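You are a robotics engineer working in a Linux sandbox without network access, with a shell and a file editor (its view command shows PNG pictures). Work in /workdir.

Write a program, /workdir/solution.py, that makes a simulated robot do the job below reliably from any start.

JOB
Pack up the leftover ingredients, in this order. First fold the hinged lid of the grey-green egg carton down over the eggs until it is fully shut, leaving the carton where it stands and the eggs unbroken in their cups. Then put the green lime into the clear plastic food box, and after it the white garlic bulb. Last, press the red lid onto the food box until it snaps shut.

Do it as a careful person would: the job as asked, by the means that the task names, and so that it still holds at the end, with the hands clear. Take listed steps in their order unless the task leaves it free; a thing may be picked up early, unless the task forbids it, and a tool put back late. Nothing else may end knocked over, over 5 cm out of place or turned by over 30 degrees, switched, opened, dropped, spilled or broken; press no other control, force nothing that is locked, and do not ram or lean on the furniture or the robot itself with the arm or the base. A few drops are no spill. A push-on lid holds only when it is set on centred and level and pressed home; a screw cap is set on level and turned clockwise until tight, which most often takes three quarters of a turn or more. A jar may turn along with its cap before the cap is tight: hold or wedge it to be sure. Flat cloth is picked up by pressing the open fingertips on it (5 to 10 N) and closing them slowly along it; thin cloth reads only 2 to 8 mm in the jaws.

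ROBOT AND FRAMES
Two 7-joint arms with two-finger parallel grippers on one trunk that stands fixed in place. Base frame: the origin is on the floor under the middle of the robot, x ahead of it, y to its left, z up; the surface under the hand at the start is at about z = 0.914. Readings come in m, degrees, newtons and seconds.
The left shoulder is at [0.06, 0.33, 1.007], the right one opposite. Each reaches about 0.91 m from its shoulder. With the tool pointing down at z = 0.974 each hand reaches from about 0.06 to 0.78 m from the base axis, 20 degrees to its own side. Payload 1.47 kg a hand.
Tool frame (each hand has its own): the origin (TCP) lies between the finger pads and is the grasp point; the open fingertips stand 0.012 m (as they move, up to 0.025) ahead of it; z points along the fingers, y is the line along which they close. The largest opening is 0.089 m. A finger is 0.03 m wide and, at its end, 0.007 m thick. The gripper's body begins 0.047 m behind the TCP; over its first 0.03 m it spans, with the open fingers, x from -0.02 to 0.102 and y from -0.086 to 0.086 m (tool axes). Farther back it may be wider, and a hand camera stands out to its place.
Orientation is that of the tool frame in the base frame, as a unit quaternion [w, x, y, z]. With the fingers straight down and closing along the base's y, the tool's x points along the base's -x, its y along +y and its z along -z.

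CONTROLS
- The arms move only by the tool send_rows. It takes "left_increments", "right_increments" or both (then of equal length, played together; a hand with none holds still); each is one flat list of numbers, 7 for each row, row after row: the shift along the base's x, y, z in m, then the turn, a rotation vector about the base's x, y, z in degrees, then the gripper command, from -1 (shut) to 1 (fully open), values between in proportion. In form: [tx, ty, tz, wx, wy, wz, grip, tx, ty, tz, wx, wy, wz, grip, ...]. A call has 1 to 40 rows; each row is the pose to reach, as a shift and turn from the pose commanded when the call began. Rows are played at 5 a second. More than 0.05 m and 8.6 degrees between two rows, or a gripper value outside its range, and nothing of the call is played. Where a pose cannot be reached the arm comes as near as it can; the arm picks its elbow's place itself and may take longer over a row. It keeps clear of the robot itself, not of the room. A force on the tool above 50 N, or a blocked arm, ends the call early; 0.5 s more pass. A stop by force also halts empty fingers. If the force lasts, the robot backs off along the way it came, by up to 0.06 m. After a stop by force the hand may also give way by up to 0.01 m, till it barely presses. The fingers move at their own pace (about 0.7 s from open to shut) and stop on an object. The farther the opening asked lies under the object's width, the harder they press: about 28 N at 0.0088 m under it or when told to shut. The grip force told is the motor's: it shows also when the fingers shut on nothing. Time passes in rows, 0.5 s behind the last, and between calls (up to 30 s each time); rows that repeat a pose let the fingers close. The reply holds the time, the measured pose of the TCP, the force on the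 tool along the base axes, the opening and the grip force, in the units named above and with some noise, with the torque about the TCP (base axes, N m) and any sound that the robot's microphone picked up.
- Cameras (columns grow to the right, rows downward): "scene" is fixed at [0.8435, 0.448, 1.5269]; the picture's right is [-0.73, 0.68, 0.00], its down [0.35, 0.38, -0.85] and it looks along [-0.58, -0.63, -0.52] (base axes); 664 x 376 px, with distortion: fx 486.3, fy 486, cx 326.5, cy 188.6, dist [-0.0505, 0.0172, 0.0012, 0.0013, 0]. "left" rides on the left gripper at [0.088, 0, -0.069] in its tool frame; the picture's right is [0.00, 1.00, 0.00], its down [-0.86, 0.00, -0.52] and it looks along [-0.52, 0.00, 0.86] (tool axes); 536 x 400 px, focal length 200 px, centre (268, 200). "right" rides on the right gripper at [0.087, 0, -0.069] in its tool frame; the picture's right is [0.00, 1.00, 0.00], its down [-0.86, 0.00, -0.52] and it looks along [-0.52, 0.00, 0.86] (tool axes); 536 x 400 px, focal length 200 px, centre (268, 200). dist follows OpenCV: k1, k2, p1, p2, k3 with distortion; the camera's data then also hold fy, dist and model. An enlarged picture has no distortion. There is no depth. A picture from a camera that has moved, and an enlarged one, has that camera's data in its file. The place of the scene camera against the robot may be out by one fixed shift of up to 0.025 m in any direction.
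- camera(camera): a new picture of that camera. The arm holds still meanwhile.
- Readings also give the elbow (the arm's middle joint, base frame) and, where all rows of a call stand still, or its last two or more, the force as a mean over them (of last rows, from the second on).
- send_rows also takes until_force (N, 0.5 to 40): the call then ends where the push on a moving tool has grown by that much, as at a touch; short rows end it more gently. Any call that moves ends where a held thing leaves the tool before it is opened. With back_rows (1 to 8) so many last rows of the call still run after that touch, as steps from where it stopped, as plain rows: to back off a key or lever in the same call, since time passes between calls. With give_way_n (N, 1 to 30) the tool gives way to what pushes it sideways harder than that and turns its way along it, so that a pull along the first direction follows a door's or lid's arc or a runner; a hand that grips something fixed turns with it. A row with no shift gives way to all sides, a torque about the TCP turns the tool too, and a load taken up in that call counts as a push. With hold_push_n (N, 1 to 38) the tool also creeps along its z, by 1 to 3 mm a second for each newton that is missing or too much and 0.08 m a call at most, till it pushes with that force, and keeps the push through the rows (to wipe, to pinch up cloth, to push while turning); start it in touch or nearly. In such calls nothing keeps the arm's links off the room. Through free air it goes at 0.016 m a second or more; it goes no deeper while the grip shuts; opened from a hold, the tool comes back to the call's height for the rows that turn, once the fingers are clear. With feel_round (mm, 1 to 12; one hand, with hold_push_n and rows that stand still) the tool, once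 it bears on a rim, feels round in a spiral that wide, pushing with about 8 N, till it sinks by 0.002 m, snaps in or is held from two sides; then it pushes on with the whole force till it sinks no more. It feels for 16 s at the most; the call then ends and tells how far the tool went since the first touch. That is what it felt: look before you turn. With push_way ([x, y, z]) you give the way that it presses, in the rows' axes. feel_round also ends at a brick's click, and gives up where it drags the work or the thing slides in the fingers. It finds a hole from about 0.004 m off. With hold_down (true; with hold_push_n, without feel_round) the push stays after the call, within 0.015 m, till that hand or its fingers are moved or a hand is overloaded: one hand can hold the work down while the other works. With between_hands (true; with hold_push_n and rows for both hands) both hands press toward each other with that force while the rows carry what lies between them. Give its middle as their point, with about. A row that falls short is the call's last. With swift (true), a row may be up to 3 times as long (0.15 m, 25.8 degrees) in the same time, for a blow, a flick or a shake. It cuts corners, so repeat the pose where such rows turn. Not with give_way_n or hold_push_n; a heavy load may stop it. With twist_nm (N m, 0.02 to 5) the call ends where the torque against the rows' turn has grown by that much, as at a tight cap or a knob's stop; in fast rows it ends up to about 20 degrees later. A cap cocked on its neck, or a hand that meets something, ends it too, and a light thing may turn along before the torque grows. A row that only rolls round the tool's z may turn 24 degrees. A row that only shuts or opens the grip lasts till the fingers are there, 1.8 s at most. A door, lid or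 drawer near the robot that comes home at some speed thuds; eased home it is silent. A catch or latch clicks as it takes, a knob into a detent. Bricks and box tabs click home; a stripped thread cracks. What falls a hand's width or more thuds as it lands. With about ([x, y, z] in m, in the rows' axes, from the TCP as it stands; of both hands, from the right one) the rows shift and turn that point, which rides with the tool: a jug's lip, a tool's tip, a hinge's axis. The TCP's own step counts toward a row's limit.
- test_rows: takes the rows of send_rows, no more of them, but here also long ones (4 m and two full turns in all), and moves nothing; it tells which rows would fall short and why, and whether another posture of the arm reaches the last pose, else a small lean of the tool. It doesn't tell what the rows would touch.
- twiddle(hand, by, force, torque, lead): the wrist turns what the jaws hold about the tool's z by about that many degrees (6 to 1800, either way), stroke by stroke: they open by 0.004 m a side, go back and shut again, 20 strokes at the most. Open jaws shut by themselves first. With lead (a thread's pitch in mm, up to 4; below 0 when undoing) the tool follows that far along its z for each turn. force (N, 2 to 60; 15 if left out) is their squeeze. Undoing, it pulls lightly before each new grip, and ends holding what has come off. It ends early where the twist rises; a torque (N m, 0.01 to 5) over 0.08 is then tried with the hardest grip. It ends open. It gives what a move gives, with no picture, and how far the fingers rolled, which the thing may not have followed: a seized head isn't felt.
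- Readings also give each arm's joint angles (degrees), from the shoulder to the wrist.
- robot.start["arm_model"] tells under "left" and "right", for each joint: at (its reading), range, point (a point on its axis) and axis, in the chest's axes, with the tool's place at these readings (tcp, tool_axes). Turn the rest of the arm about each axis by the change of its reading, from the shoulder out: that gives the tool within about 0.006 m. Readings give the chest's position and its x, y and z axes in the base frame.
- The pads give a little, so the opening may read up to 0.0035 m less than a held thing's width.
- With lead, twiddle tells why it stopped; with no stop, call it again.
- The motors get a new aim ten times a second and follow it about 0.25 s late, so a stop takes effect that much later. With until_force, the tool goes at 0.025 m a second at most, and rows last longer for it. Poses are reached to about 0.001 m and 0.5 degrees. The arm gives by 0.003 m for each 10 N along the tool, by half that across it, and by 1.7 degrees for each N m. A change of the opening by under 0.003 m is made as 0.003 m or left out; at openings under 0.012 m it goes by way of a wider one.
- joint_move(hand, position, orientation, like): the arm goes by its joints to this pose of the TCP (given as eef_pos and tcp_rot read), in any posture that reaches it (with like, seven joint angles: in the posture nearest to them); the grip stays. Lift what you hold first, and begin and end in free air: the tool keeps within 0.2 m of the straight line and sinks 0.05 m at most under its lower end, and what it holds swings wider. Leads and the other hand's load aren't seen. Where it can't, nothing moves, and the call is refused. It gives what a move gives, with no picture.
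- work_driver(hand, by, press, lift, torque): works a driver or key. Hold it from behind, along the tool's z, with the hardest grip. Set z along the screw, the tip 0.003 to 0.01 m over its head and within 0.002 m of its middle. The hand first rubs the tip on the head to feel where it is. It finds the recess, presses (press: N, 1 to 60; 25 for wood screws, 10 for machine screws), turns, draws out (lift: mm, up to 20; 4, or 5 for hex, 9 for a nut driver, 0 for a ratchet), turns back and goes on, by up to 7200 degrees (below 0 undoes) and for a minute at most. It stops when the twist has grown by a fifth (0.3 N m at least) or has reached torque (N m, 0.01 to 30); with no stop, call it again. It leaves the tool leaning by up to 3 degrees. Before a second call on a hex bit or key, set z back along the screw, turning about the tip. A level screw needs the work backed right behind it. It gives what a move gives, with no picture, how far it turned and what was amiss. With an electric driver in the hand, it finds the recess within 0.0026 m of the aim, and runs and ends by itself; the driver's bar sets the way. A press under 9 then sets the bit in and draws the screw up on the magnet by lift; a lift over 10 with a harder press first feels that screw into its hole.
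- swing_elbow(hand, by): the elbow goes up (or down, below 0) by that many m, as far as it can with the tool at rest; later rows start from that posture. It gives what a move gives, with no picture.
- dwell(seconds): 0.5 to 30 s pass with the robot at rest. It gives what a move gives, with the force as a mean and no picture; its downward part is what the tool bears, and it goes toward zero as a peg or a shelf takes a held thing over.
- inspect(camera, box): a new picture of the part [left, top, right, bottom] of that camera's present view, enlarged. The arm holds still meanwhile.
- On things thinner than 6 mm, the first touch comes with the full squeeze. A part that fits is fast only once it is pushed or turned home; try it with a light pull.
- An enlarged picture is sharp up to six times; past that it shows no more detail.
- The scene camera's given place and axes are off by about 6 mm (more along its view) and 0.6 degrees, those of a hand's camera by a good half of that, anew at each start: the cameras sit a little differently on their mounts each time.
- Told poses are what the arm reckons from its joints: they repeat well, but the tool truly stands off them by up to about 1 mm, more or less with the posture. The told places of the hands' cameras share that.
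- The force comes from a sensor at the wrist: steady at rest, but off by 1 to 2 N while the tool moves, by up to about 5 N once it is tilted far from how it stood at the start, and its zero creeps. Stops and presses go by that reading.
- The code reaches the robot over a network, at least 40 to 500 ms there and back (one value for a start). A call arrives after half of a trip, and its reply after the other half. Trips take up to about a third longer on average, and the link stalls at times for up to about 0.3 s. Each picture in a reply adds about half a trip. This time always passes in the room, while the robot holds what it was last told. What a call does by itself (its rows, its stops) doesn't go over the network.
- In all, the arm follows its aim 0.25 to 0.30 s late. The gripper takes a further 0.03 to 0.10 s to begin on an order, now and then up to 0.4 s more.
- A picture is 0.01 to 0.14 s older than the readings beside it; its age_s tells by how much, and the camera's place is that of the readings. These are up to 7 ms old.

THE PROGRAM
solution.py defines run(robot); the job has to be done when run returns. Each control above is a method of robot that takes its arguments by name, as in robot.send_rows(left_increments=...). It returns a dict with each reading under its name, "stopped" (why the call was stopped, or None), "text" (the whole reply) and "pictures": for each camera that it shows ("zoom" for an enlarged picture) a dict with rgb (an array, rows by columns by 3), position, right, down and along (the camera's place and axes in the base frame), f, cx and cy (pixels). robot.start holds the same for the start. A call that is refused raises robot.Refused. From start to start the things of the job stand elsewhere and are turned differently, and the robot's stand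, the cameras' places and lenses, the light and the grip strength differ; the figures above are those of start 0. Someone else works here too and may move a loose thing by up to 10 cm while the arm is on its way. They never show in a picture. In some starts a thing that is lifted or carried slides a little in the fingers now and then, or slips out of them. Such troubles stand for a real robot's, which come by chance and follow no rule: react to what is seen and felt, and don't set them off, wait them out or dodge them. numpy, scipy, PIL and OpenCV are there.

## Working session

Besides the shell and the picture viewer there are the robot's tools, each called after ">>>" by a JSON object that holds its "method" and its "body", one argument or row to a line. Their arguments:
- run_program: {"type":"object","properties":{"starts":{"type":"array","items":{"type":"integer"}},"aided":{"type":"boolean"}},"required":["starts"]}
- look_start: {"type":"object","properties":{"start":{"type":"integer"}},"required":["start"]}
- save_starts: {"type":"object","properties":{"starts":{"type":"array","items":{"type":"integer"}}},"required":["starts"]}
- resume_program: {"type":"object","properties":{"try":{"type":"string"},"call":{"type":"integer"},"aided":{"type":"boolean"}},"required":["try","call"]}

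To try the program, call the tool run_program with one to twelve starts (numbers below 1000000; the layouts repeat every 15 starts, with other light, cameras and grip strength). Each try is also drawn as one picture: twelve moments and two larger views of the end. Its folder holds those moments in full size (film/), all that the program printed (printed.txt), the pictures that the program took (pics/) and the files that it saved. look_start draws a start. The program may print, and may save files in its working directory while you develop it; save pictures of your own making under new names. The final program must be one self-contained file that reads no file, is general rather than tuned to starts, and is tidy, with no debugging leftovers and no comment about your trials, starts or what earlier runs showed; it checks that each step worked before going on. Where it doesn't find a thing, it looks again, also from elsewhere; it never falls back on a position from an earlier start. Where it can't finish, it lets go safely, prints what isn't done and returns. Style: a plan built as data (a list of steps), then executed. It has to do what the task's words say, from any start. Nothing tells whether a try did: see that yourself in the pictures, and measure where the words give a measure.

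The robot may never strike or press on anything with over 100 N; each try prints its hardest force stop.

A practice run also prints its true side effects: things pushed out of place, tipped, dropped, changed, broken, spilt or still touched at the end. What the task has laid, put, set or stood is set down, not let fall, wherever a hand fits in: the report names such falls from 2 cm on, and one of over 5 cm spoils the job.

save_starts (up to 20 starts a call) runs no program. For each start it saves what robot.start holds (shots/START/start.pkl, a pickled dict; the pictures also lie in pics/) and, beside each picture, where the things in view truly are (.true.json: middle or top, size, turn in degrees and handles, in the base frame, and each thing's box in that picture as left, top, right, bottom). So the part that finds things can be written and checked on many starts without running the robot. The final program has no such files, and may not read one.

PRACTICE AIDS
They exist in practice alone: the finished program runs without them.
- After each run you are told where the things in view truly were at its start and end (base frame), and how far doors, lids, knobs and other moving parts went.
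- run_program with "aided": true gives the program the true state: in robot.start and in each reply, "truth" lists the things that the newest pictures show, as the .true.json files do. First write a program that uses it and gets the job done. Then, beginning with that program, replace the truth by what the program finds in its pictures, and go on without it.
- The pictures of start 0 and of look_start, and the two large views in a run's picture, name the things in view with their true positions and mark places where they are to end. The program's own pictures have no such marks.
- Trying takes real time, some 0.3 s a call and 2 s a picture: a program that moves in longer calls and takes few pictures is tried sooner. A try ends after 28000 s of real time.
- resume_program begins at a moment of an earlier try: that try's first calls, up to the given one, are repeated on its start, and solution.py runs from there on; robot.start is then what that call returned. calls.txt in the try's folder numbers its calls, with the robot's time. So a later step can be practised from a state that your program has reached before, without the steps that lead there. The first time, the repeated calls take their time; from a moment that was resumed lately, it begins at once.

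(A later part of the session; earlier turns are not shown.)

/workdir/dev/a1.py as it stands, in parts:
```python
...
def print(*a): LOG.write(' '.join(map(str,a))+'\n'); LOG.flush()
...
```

```bash
cd /workdir && for s in 19 22 28 25; do echo "== $s"; cat runs/014_start$s/log.txt | cut -c1-260; done; ls runs/014_start22
```

```text
== 19
 arc None -0.0 heard: click
 press True [0.4048999  0.18034852 0.98464141] -0.0 heard: click
 grasp lime None 0.0449 lean 0.0 [-0.      0.0003  0.0124]
 held [-0.0019  0.0011  0.013 ] 0.0446
 set None True dz 0.0008 lime e 34 n 0 z 0.943 dyaw 87 tilt 12 | box [0.532, 0.002] 178.0
 open lime e 34 n 6 z 0.942 dyaw 87 tilt 17 | box [0.529, 0.002] 178.0
 up lime e 40 n 0 z 0.941 dyaw 89 tilt 0 | box [0.529, 0.002] 178.0 lime e 40 n 0 z 0.941 dyaw 89 tilt 0 | box [0.529, 0.002] 178.0
 grasp garlic bulb None 0.0551 lean 0.0 [0.0002 0.     0.0059]
 held [-0.0005 -0.0001  0.0068] 0.0548
 set None True dz 0.0005 garlic bulb e -29 n -0 z 0.945 dyaw -25 tilt 10 | box [0.531, 0.002] 178.0
 open garlic bulb e -32 n 1 z 0.944 dyaw -25 tilt 1 | box [0.535, 0.002] 178.0
 up garlic bulb e -32 n 1 z 0.944 dyaw -25 tilt 0 | box [0.535, 0.002] 178.0 lime e 42 n 0 z 0.941 dyaw -90 tilt 0 | box [0.535, 0.002] 178.0
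 lid grasp True [5.55111512e-17 2.00000000e-04 7.00000000e-04] 0.0119
 lifted [-0.0003 -0.042   0.0291] 0
 held [ 0.0019 -0.0419  0.0354] 0.0112 5 lean 5.0
 stretch 0.543 0.501
       111.1 right [0.5311, -0.0603, 1.0167] [-1.5, 6.4, 25.8, 105.6, 17.4, 60.9, 18.7] 1.2931 ['stopped in row 2 (right hand): the held thing left the tool; the commanded pose is now the measured one']
 seat stopped in row 2 (right hand): the held thing left the tool; the commanded pose is now the measured one True dz -0.0001 lid e 4 n 64 z 0.957 dyaw -2 tilt 45 | box [0.535, 0.013] 180.0
 released lid e 4 n 63 z 0.955 dyaw -2 tilt 47 | box [0.535, 0.025] 180.0
 press 12 None -0.0040 [-2.2, -3.3, 11.1] 
 press 20 None -0.0052 [-3.4, -5.3, 18.7] 
 press 28 None -0.0056 [-6.2, -8.2, 28.4] 
 press 38 None -0.0072 [-8.8, -11.9, 39.5] 
 after -0.0081
 end lid e 2 n 66 z 0.955 dyaw -2 tilt 46 | box [0.53, 0.039] -178.0 lime e 42 n 1 z 0.941 dyaw 89 tilt 0 | box [0.53, 0.039] -178.0 garlic bulb e -32 n 1 z 0.944 dyaw -26 tilt 0 | box [0.53, 0.039] -178.0
== 22
 arc None -0.0 heard: click
 press True [0.45495163 0.2307456  0.98404185] -0.0 heard: click
 grasp lime None 0.0448 lean 0.0 [-0.0002 -0.      0.0122]
 held [-0.0004  0.0005  0.0121] 0.0448
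 set None True dz 0.0014 lime e -34 n -0 z 0.942 dyaw -90 tilt 10 | box [0.62, -0.135] 29.0
 open lime e -28 n 5 z 0.941 dyaw -87 tilt 28 | box [0.617, -0.136] 29.0
 up lime e -27 n 6 z 0.941 dyaw -86 tilt 30 | box [0.617, -0.137] 29.0 lime e -27 n 6 z 0.941 dyaw -86 tilt 30 | box [0.617, -0.137] 29.0
 grasp garlic bulb None 0.056 lean 0.0 [0.0005 0.0003 0.007 ]
 held [-0.0004  0.0009  0.008 ] 0.056
 set None True dz 0.0007 garlic bulb e 30 n -0 z 0.945 dyaw -63 tilt 10 | box [0.619, -0.136] 29.0
 open garlic bulb e 32 n -0 z 0.944 dyaw -63 tilt 0 | box [0.622, -0.134] 29.0
 up garlic bulb e 32 n -0 z 0.944 dyaw -63 tilt 0 | box [0.622, -0.134] 29.0 lime e -47 n -0 z 0.941 dyaw -85 tilt 0 | box [0.622, -0.134] 29.0
 lid grasp True [-1.e-04  6.e-04  8.e-04] 0.012
 lifted [-0.      0.0425  0.0298] 0
 held [-0.0008  0.0429  0.0297] 0.012 4 lean 4.0
 stretch 0.574 0.578
 seat None True dz -0.0036 lid e 2 n 2 z 0.982 dyaw -2 tilt 3 | box [0.623, -0.142] 31.0
 released lid e 2 n 2 z 0.981 dyaw -2 tilt 5 | box [0.623, -0.142] 31.0
 press 12 None 0.0039 [-3.4, -1.6, 11.5] 
 press 20 None 0.0037 [-6.5, -2.4, 20.0] 
 press 28 None 0.0036 [-9.1, -2.7, 27.0] 
 press 38 None 0.0035 [-12.8, -3.0, 38.7] 
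 after 0.0037
 end lid e -1 n -1 z 0.975 dyaw 0 tilt 0 | box [0.623, -0.141] 32.0 lime e -47 n -1 z 0.941 dyaw -85 tilt 0 | box [0.623, -0.141] 32.0 garlic bulb e 32 n -1 z 0.944 dyaw -63 tilt 0 | box [0.623, -0.141] 32.0
== 28
 arc None -0.0 heard: click
 press True [0.45455148 0.12965148 0.98414146] -0.0 heard: click
 grasp lime None 0.0448 lean 0.0 [0.0001 0.0002 0.0117]
 held [ 0.0006 -0.      0.0112] 0.0448
 set None True dz 0.0016 lime e 34 n -0 z 0.942 dyaw 89 tilt 8 | box [0.527, -0.141] -114.0
 open lime e 35 n -1 z 0.942 dyaw -90 tilt 10 | box [0.526, -0.143] -115.0
 up lime e 37 n 1 z 0.941 dyaw 89 tilt 0 | box [0.526, -0.144] -115.0 lime e 37 n 1 z 0.941 dyaw 89 tilt 0 | box [0.526, -0.144] -115.0
 grasp garlic bulb None 0.056 lean 0.0 [ 0.0004 -0.0004  0.0062]
 held [-0.0008 -0.0009  0.0057] 0.0557
 set None True dz 0.0035 garlic bulb e -29 n 2 z 0.947 dyaw 26 tilt 12 | box [0.526, -0.143] -115.0
 open garlic bulb e -32 n 2 z 0.944 dyaw 21 tilt 0 | box [0.528, -0.139] -115.0
 up garlic bulb e -31 n 2 z 0.944 dyaw 21 tilt 0 | box [0.528, -0.139] -115.0 lime e 45 n 1 z 0.941 dyaw -90 tilt 0 | box [0.528, -0.139] -115.0
 lid grasp True [ 1.0e-04 -2.0e-04  1.4e-03] 0.012
       123.6 right [0.3282, -0.293, 1.0166] [18.9, -42.4, -8.3, 144.1, -5.6, 78.0, -76.1] 1.2579 ['stopped in row 6 (right hand): the held thing left the tool; the commanded pose is now the measured one']
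== 25
 arc None -0.0 heard: click
 press True [0.45410297 0.23020029 0.98414155] -0.0 heard: click
 grasp lime None 0.0447 lean 0.0 [-0.0006  0.0013  0.0124]
 held [-0.0013  0.0003  0.0127] 0.0447
 set None True dz 0.0008 lime e 34 n 0 z 0.942 dyaw -89 tilt 10 | box [0.6, -0.102] 168.0
 open lime e 28 n -5 z 0.942 dyaw -86 tilt 27 | box [0.597, -0.101] 168.0
 up lime e 28 n -5 z 0.942 dyaw -85 tilt 27 | box [0.597, -0.101] 168.0 lime e 28 n -5 z 0.942 dyaw -85 tilt 27 | box [0.597, -0.101] 168.0
 grasp garlic bulb None 0.0571 lean 0.0 [-0.0004  0.0016  0.0066]
 held [-0.001   0.0023  0.0068] 0.0571
 set None True dz 0.0026 garlic bulb e -30 n -0 z 0.946 dyaw 56 tilt 9 | box [0.598, -0.101] 168.0
 open garlic bulb e -34 n -0 z 0.944 dyaw 56 tilt 0 | box [0.601, -0.102] 168.0
 up garlic bulb e -33 n 0 z 0.944 dyaw 56 tilt 0 | box [0.602, -0.102] 168.0 lime e 48 n 1 z 0.941 dyaw -83 tilt 2 | box [0.602, -0.102] 168.0
 lid grasp True [1.e-04 5.e-04 2.e-04] 0.0119
 lifted [-0.0008 -0.0418  0.0293] 0
 held [ 0.0002 -0.0424  0.0345] 0.0119 5 lean 6.0
 stretch 0.553 0.514
 seat None True dz -0.0060 lid e -0 n 1 z 0.975 dyaw -1 tilt 0 | box [0.602, -0.099] 168.0
 released lid e 0 n 0 z 0.975 dyaw 0 tilt 0 | box [0.602, -0.1] 168.0
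 press 12 None -0.0007 [-2.1, -1.0, 11.6] 
 press 20 None -0.0010 [-5.1, -2.0, 20.4] 
 press 28 None -0.0019 [-7.0, -2.7, 27.8] heard: snap
 after -0.0013
 end lid e 0 n 0 z 0.973 dyaw 0 tilt 0 | box [0.601, -0.101] 168.0 lime e 46 n 3 z 0.941 dyaw -82 tilt 0 | box [0.601, -0.101] 168.0 garlic bulb e -34 n 1 z 0.944 dyaw 56 tilt 0 | box [0.601, -0.101] 168.0
calls.txt
film
film.png
log.txt
pics
printed.txt
shots.pkl
solution.py
```

```bash
cd /workdir && cat dev/mont.py dev/tr.py && python3 -c "
import pickle,numpy as np
S=pickle.load(open('runs/014_start22/shots.pkl','rb'))
for s in S: print(s['tag'],s['pos'],s['gap'],s['pic'].keys() if s is S[0] else '')
for k,v in S[3]['truth'].items(): print(k,v)
"
```

```text
import cv2,numpy as np,sys
for cam in ['scene','left','right']:
    ims=[cv2.imread(f'shots/{i}/pics/000_{cam}.png') for i in range(15)]
    for i,im in enumerate(ims): cv2.putText(im,str(i),(5,25),0,0.8,(0,255,255),2)
    h=max(im.shape[0] for im in ims); w=max(im.shape[1] for im in ims)
    ims=[cv2.copyMakeBorder(im,0,h-im.shape[0],0,w-im.shape[1],0) for im in ims]
    cv2.imwrite(f'dev/m_{cam}.png',np.vstack([np.hstack(ims[r*3:r*3+3]) for r in range(5)]))
import json,pickle,numpy as np
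for i in range(15):
    T={}
    for cam in ['scene','left','right']:
        for t in json.load(open(f'shots/{i}/pics/000_{cam}.true.json'))['things']:
            T[(t['name'],tuple(t['centre']))]=t
    d=pickle.load(open(f'shots/{i}/start.pkl','rb'))
    s=''
    for k,t in sorted(T.items()):
        if t['name']=='egg': continue
        s+=f" | {t['name']} {t['centre'][0]:.3f},{t['centre'][1]:.3f} {t.get('yaw',t.get('now'))}"
    print(i,s)
    for h in['left','right']:
        p=d['pictures'][h]
        print('     ',h,d[h+'_eef_pos'],np.round(p['position']-d[h+'_eef_pos'],3),np.round(p['along'],2),p['f'],p['rgb'].shape,d[h+'_joint angles'])
carton [0.4779 0.2278 1.2017] 0.0888 dict_keys(['position', 'right', 'down', 'along', 'f', 'cx', 'cy', 'age_s', 'rgb'])
carton [0.4702 0.2367 1.1502] 0.0888 
shut [0.4697 0.2366 1.1509] 0.0888 
survey [ 0.4255 -0.1017  1.2656] 0.0888 
survey [ 0.4999 -0.2916  1.2638] 0.0888 
lid [ 0.3726 -0.2035  1.1134] 0.0888 
lid [ 0.3378 -0.2107  1.0236] 0.0888 
lid [ 0.3592 -0.1712  1.053 ] 0.0888 
lime [ 0.3917 -0.4121  1.0679] 0.072 
lime near [ 0.4034 -0.388   1.0033] 0.072 
box with lime [ 0.6056 -0.109   1.0961] 0.0448 
garlic bulb [ 0.5245 -0.3411  1.0716] 0.0724 
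garlic bulb near [ 0.5511 -0.3414  1.0015] 0.0724 
box with garlic bulb [ 0.6019 -0.1109  1.096 ] 0.056 
box full [ 0.6071 -0.1078  1.0958] 0.0644 
lid before [ 0.3706 -0.2288  1.0334] 0.0296 
lid near [ 0.3278 -0.1958  0.962 ] 0.0296 
lid held [ 0.3275 -0.1959  1.0418] 0.012 
box with lid [ 0.657  -0.1937  1.1051] 0.012 
lid on [ 0.6099 -0.1126  1.1026] 0.024 
lid on [ 0.6091 -0.1124  1.1004] 0.0 
egg box lid {'name': 'egg box lid', 'centre': [0.48, 0.23, 0.973], 'handles': [[0.424, 0.23, 0.954]], 'moves': 'turns', 'axis': [0.0, 1.0, 0.0], 'pivot': [0.533, 0.23, 0.949], 'now': -0.0, 'shut_open': [0.0, 150.0]}
lime {'name': 'lime', 'centre': [0.404, -0.388, 0.937], 'size': [0.059, 0.048, 0.046], 'yaw': -118.0, 'tilt': 0, 'foot_top_z': [0.914, 0.96]}
food box {'name': 'food box', 'centre': [0.62, -0.135, 0.944], 'size': [0.162, 0.09, 0.061], 'yaw': 29.0, 'tilt': 0, 'foot_top_z': [0.914, 0.975]}
garlic bulb {'name': 'garlic bulb', 'centre': [0.551, -0.341, 0.94], 'size': [0.056, 0.056, 0.051], 'yaw': -153.0, 'tilt': 0, 'foot_top_z': [0.914, 0.965]}
lid {'name': 'lid', 'centre': [0.37, -0.196, 0.922], 'size': [0.17, 0.098, 0.017], 'yaw': -90.0, 'tilt': 0, 'foot_top_z': [0.914, 0.931]}
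egg {'name': 'egg', 'centre': [0.505, 0.23, 0.948], 'size': [0.043, 0.043, 0.057], 'yaw': -180.0, 'tilt': 2, 'foot_top_z': [0.919, 0.978]}
egg box {'name': 'egg box', 'centre': [0.48, 0.23, 0.931], 'size': [0.156, 0.106, 0.034], 'yaw': -90.0, 'tilt': 0, 'foot_top_z': [0.914, 0.948]}
oval serving platter {'name': 'oval serving platter', 'centre': [0.932, 0.164, 0.996], 'size': [0.278, 0.334, 0.051], 'yaw': -97.0, 'tilt': 0, 'foot_top_z': [0.97, 1.021]}
burner cap {'name': 'burner cap', 'centre': [0.87, 0.448, 0.929], 'size': [0.095, 0.095, 0.008], 'yaw': -90.0, 'tilt': 0, 'foot_top_z': [0.925, 0.933]}
big wooden board {'name': 'big wooden board', 'centre': [0.958, 0.149, 0.96], 'size': [0.342, 0.452, 0.02], 'yaw': -90.0, 'tilt': 0, 'foot_top_z': [0.95, 0.97]}
```

```bash
cd /workdir && cat > dev/data.py <<'EOF'
import pickle,glob,cv2,numpy as np
RUNS={0:'012_start0',1:'013_start1',3:'013_start3',6:'013_start6',8:'013_start8',9:'013_start9',14:'013_start14'}
RUNS.update({s:f'014_start{s}' for s in (17,19,20,22,25,26,27,28)})
def load(s):
    S=pickle.load(open(f'/workdir/runs/{RUNS.get(s,s)}/shots.pkl','rb'))
    for x in S: x['pic']['rgb']=cv2.imdecode(x['pic']['rgb'],1)
    return S
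def montage(ims,cols,path,scale=1.0):
    h=max(i.shape[0] for i in ims); w=max(i.shape[1] for i in ims)
    ims=[cv2.copyMakeBorder(np.ascontiguousarray(i),0,h-i.shape[0],0,w-i.shape[1],0) for i in ims]
    while len(ims)%cols: ims.append(np.zeros_like(ims[0]))
    m=np.vstack([np.hstack(ims[r:r+cols]) for r in range(0,len(ims),cols)])
    if scale!=1: m=cv2.resize(m,None,fx=scale,fy=scale,interpolation=cv2.INTER_AREA if scale<1 else cv2.INTER_CUBIC)
    cv2.imwrite(path,m[...,::-1] if m.ndim==3 else m)
def label(im,t):
    im=im.copy(); cv2.putText(im,str(t),(4,16),0,0.55,(255,255,0),2); return im
EOF
cd dev && python3 -c "
from data import *
S=load(22)
montage([label(s['pic']['rgb'],s['tag']) for s in S[:12]],3,'v.png')
montage([label(s['pic']['rgb'],s['tag']) for s in S[12:]],3,'v2.png')
"
```

```text
(no output)
```

View /workdir/dev/v.png

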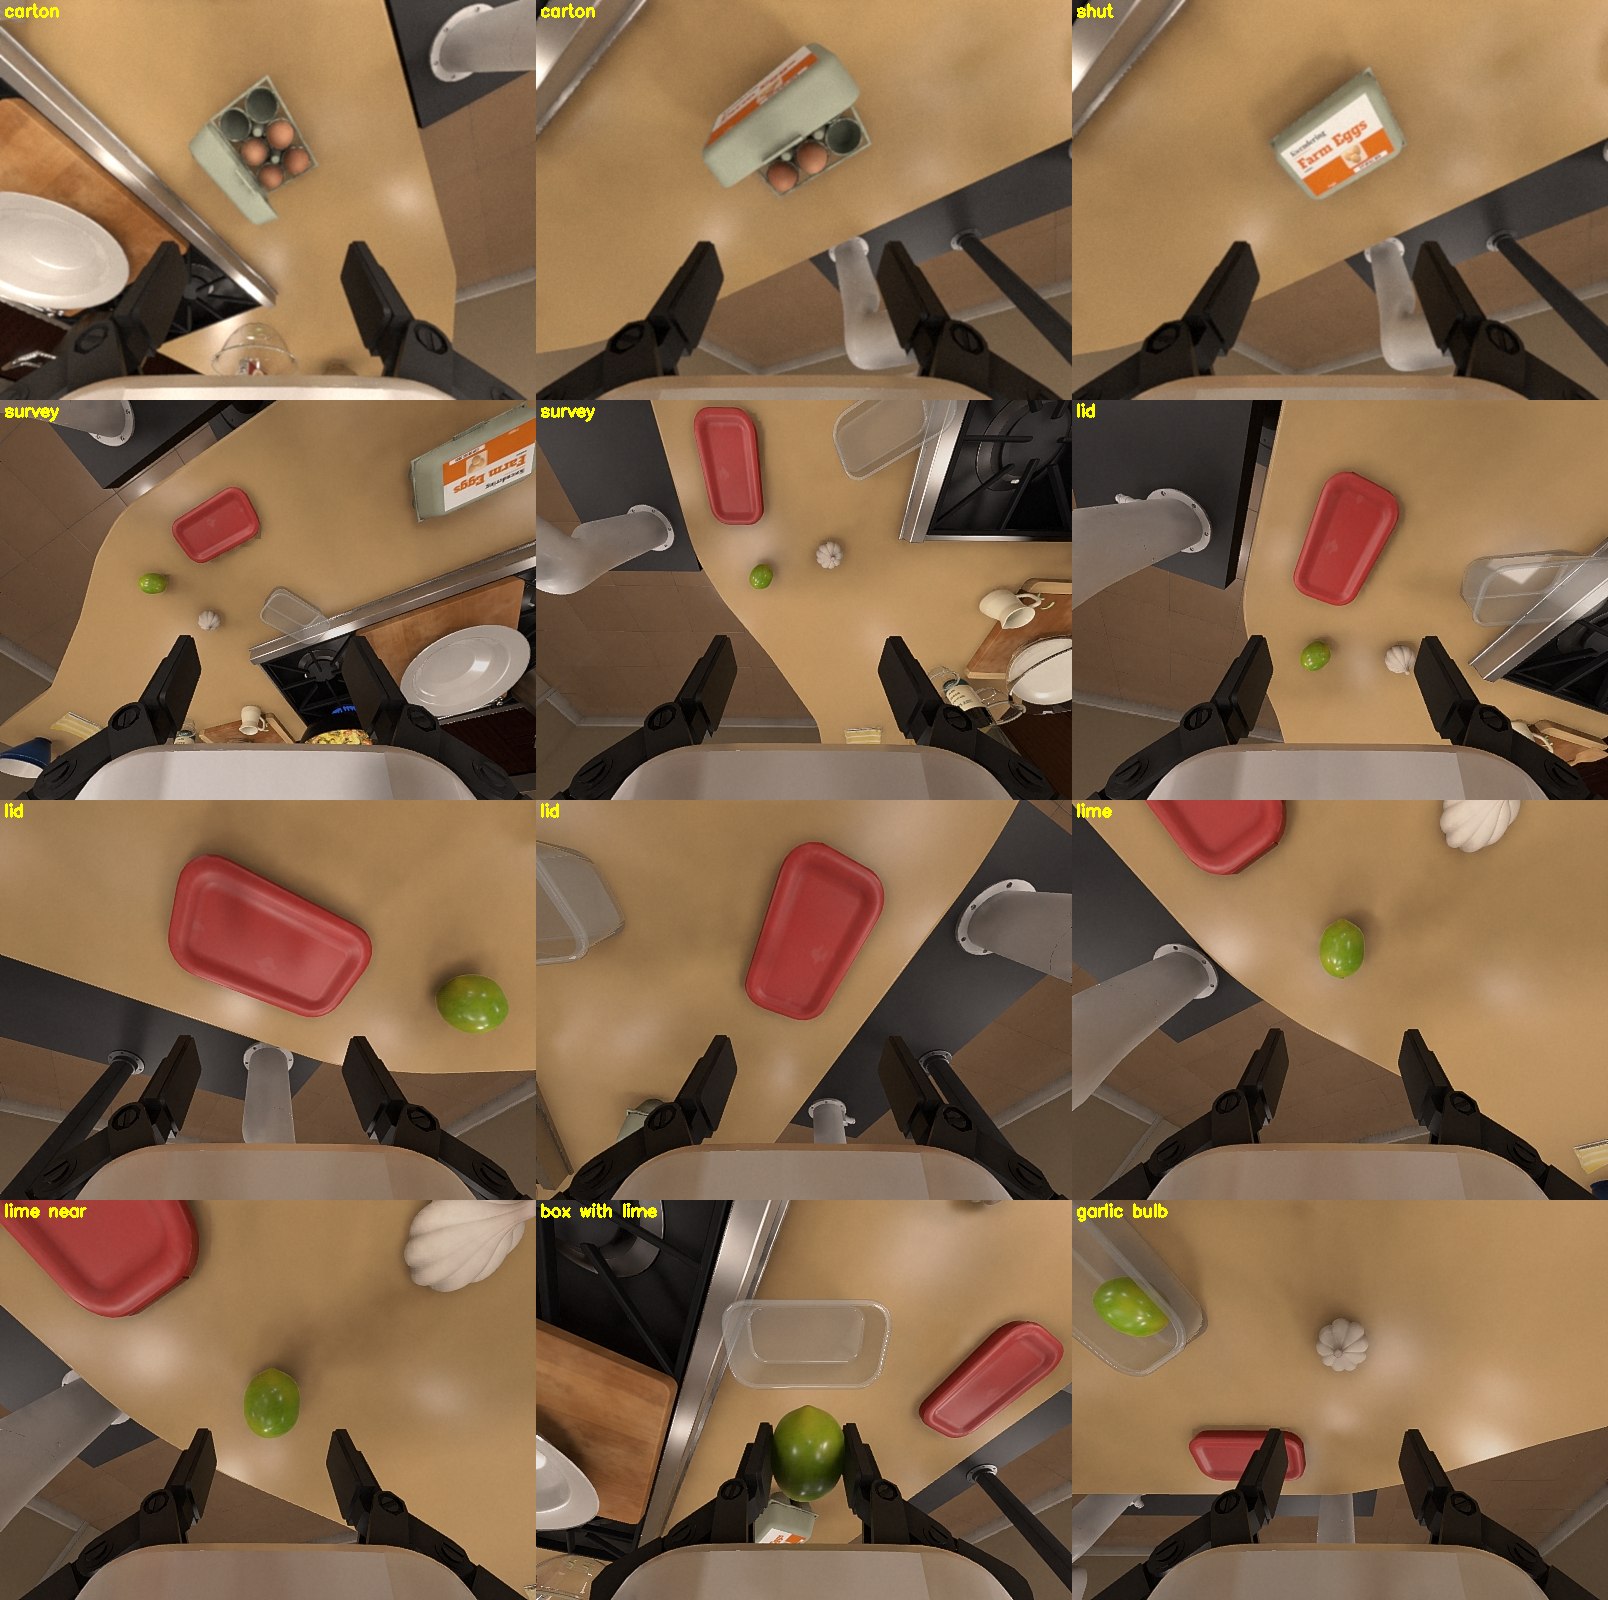

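View /workdir/dev/v2.png

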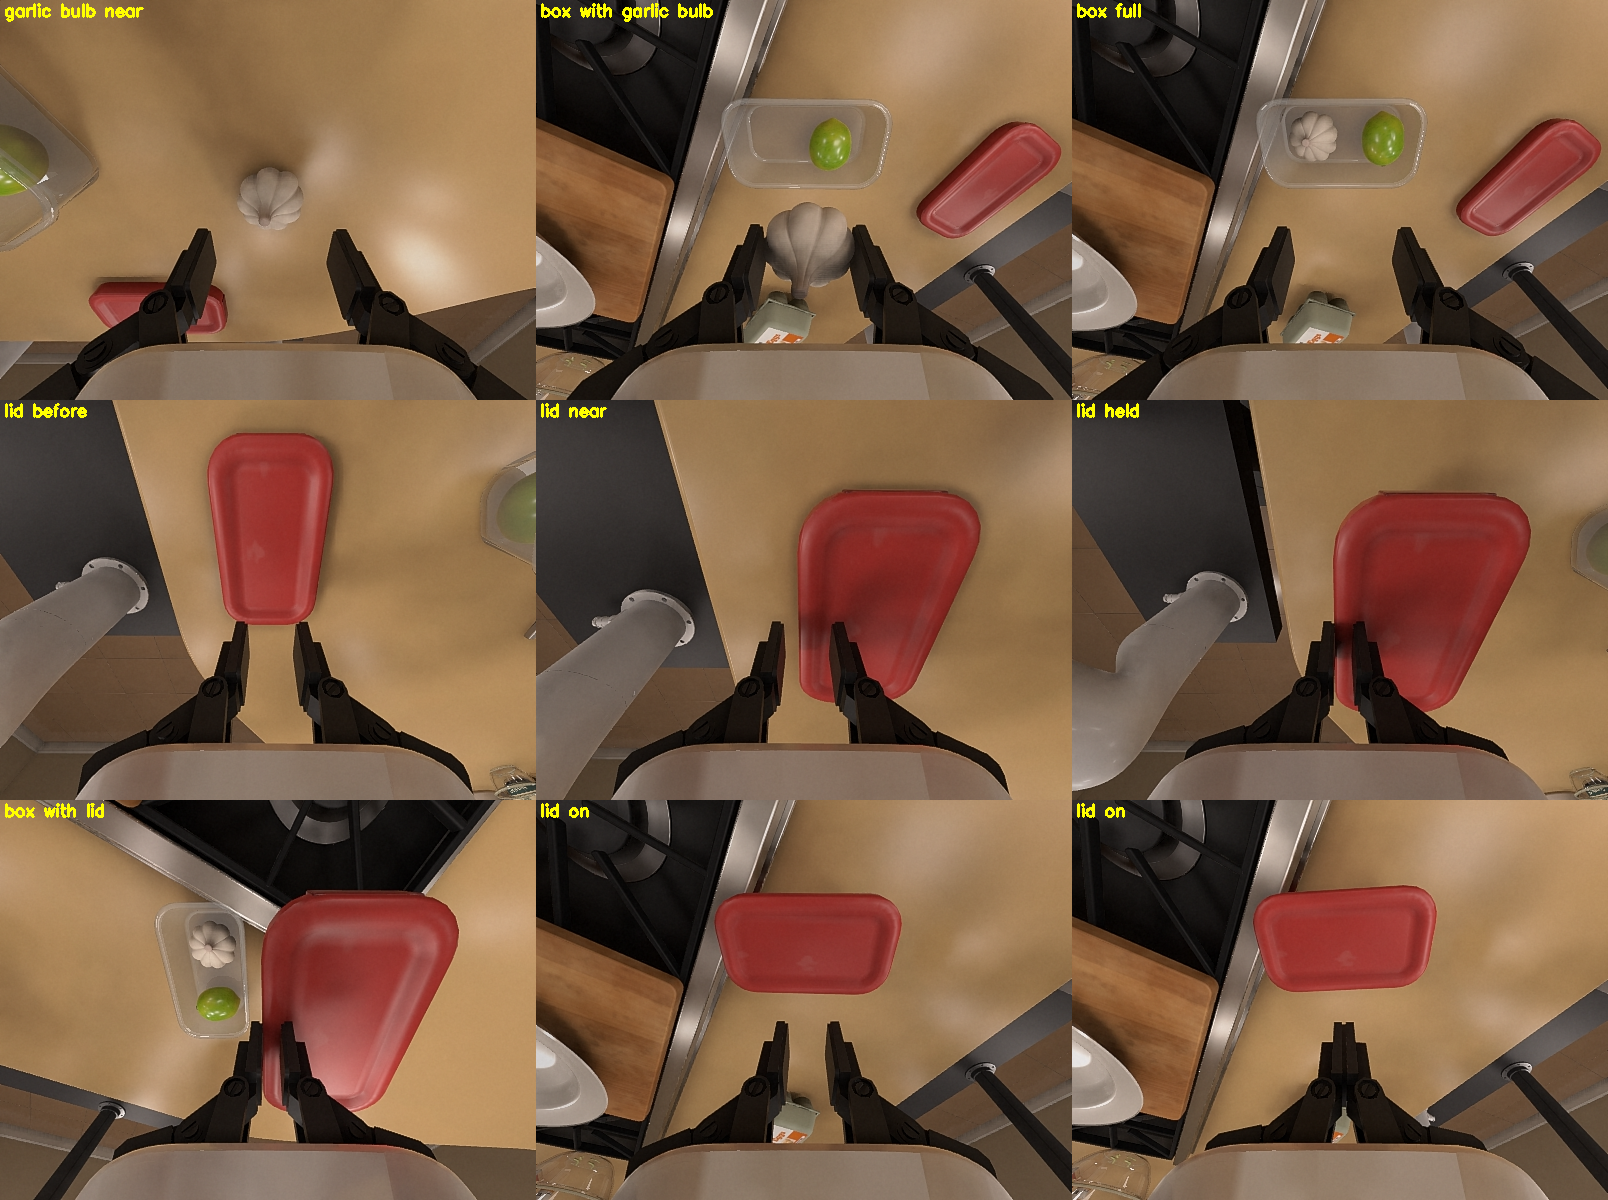

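```bash
cd /workdir/dev && cat > col.py <<'EOF'
from data import *
from scipy.spatial.transform import Rotation
def proj(p,P):
    d=np.asarray(P)-p['position']; z=d@p['along']
    return np.stack([p['cx']+p['f']*(d@p['right'])/z,p['cy']+p['f']*(d@p['down'])/z],-1)
def chroma(rgb):
    L=np.log(cv2.GaussianBlur(rgb.astype(np.float32),(0,0),0.8)+8)
    return np.dstack([L[...,0]-L[...,1],L[...,1]-L[...,2],L[...,1]])
def disc(p,c,r):
    a=np.linspace(0,6.28,24); P=np.array(c)+r*np.c_[np.cos(a),np.sin(a),0*a]
    m=np.zeros(p['rgb'].shape[:2],np.uint8); cv2.fillConvexPoly(m,proj(p,P).round().astype(np.int32),1); return m>0
for s in RUNS:
    S=load(s); out=f'{s:2d}'
    def get(tag,name,r,dz=0,k=0,off=(0,0,0)):
        x=[x for x in S if x['tag']==tag]
        if not x: return ' '*20
        x=x[k]; p=x['pic']; C=chroma(p['rgb'])
        tan=(C[...,0]>0.1)&(C[...,0]<0.45)&(C[...,1]>0.25)&(C[...,1]<0.8)&(C[...,2]>4.5)
        ref=np.median(C[:230][tan[:230]],0)
        if name is None: return ' ref %5.2f %5.2f %4.2f |'%tuple(ref)
        m=disc(p,np.array(x['truth'][name]['centre'])+[0,0,dz]+off,r)
        return ' %s %5.2f %5.2f %5.2f |'%(name[:4],*(np.median(C[m],0)-ref))
    print(out,get('lime',None,0),get('lime','lime',0.02),get('garlic bulb','garlic bulb',0.024),get('lid','lid',0.04),get('box with lime','food box',0.035,0.03),get('carton',None,0),get('carton','egg box lid',0.012,0,1,(0.0,0,0.04)))
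EOF
python3 col.py
```

```text
 0  ref  0.22  0.35 5.14 |  lime -0.35  0.86  0.08 |  garl -0.10 -0.23  0.03 |  lid  0.76 -0.29 -0.73 |  food -0.08 -0.18  0.00 |  ref  0.18  0.32 4.93 |  egg  -0.09 -0.21 -0.02 |
 1  ref  0.23  0.38 5.03 |  lime -0.33  0.78 -0.09 |  garl -0.12 -0.27  0.24 |  lid  0.74 -0.30 -0.72 |  food -0.07 -0.18 -0.12 |  ref  0.20  0.35 4.94 |  egg  -0.19 -0.21  0.04 |
 3  ref  0.26  0.39 5.04 |  lime -0.33  0.85  0.05 |  garl -0.11 -0.26  0.13 |  lid  0.73 -0.29 -0.70 |  food -0.08 -0.18  0.02 |  ref  0.28  0.40 4.87 |  egg  -0.10 -0.21  0.04 |
 6  ref  0.22  0.34 4.91 |  lime -0.34  0.86 -0.01 |  garl -0.11 -0.24 -0.01 |  lid  0.71 -0.30 -0.71 |  food -0.07 -0.17 -0.09 |  ref  0.24  0.37 4.87 |  egg  -0.21 -0.22  0.14 |
 8  ref  0.22  0.37 4.85 |  lime -0.33  0.79  0.18 |                       lid  0.77 -0.29 -0.78 |                       ref  0.20  0.36 4.82 |  egg  -0.12 -0.20  0.01 |
 9  ref  0.23  0.37 4.95 |  lime -0.34  0.85  0.03 |  garl -0.12 -0.26  0.24 |  lid  0.78 -0.29 -0.83 |  food -0.07 -0.17  0.02 |  ref  0.21  0.38 4.91 |  egg  -0.09 -0.20  0.06 |
14  ref  0.22  0.34 5.02 |  lime -0.34  0.83  0.03 |  garl -0.11 -0.25  0.04 |  lid  0.64 -0.31 -0.63 |  food -0.08 -0.18 -0.15 |  ref  0.23  0.38 4.83 |  egg  -0.20 -0.20  0.05 |
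17  ref  0.18  0.36 5.12 |  lime -0.34  0.77  0.10 |  garl -0.11 -0.24  0.01 |  lid  0.74 -0.29 -0.73 |  food -0.07 -0.16 -0.01 |  ref  0.23  0.38 4.81 |  egg  -0.05 -0.20 -0.05 |
19  ref  0.20  0.35 5.10 |  lime -0.34  0.83  0.03 |  garl -0.10 -0.24  0.01 |  lid  0.75 -0.29 -0.71 |  food -0.08 -0.18  0.03 |  ref  0.24  0.37 4.99 |  egg  -0.20 -0.21  0.06 |
20  ref  0.21  0.36 5.12 |  lime -0.33  0.83  0.05 |  garl -0.11 -0.26  0.20 |  lid  0.76 -0.29 -0.73 |  food -0.08 -0.18 -0.04 |  ref  0.22  0.34 4.99 |  egg  -0.06 -0.20 -0.08 |
22  ref  0.24  0.39 4.93 |  lime -0.33  0.88  0.04 |  garl -0.11 -0.24  0.02 |  lid  0.75 -0.29 -0.78 |  food -0.07 -0.16 -0.06 |  ref  0.24  0.39 5.00 |  egg  -0.19 -0.20  0.00 |
25  ref  0.22  0.36 5.07 |  lime -0.33  0.83  0.11 |  garl -0.11 -0.24  0.00 |  lid  0.76 -0.28 -0.76 |  food -0.07 -0.16  0.01 |  ref  0.23  0.37 4.95 |  egg  -0.20 -0.21  0.06 |
26  ref  0.19  0.33 4.99 |  lime -0.33  0.93 -0.07 |  garl -0.11 -0.26  0.18 |  lid  0.76 -0.29 -0.78 |  food -0.07 -0.16 -0.02 |  ref  0.19  0.31 4.84 |  egg  -0.05 -0.21 -0.07 |
27  ref  0.21  0.35 5.08 |  lime -0.32  0.81 -0.02 |  garl -0.11 -0.24 -0.02 |  lid  0.68 -0.30 -0.65 |  food -0.08 -0.17  0.04 |  ref  0.24  0.37 4.93 |  egg  -0.10 -0.19 -0.06 |
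28  ref  0.22  0.34 5.04 |  lime -0.34  0.85  0.11 |  garl -0.10 -0.24 -0.01 |  lid  0.65 -0.30 -0.64 |  food -0.07 -0.18 -0.02 |  ref  0.23  0.35 4.83 |  egg  -0.09 -0.21 -0.07 |
```

```bash
cd /workdir/dev && python3 -c "
from data import *
ims=[]
for s in RUNS:
    x=[x for x in load(s) if x['tag']=='box with lime']
    if x: ims.append(label(cv2.resize(x[0]['pic']['rgb'][70:220,150:390],None,fx=1.65,fy=1.65,interpolation=cv2.INTER_CUBIC),s))
montage(ims,4,'v.png')
"
```

```text
(no output)
```

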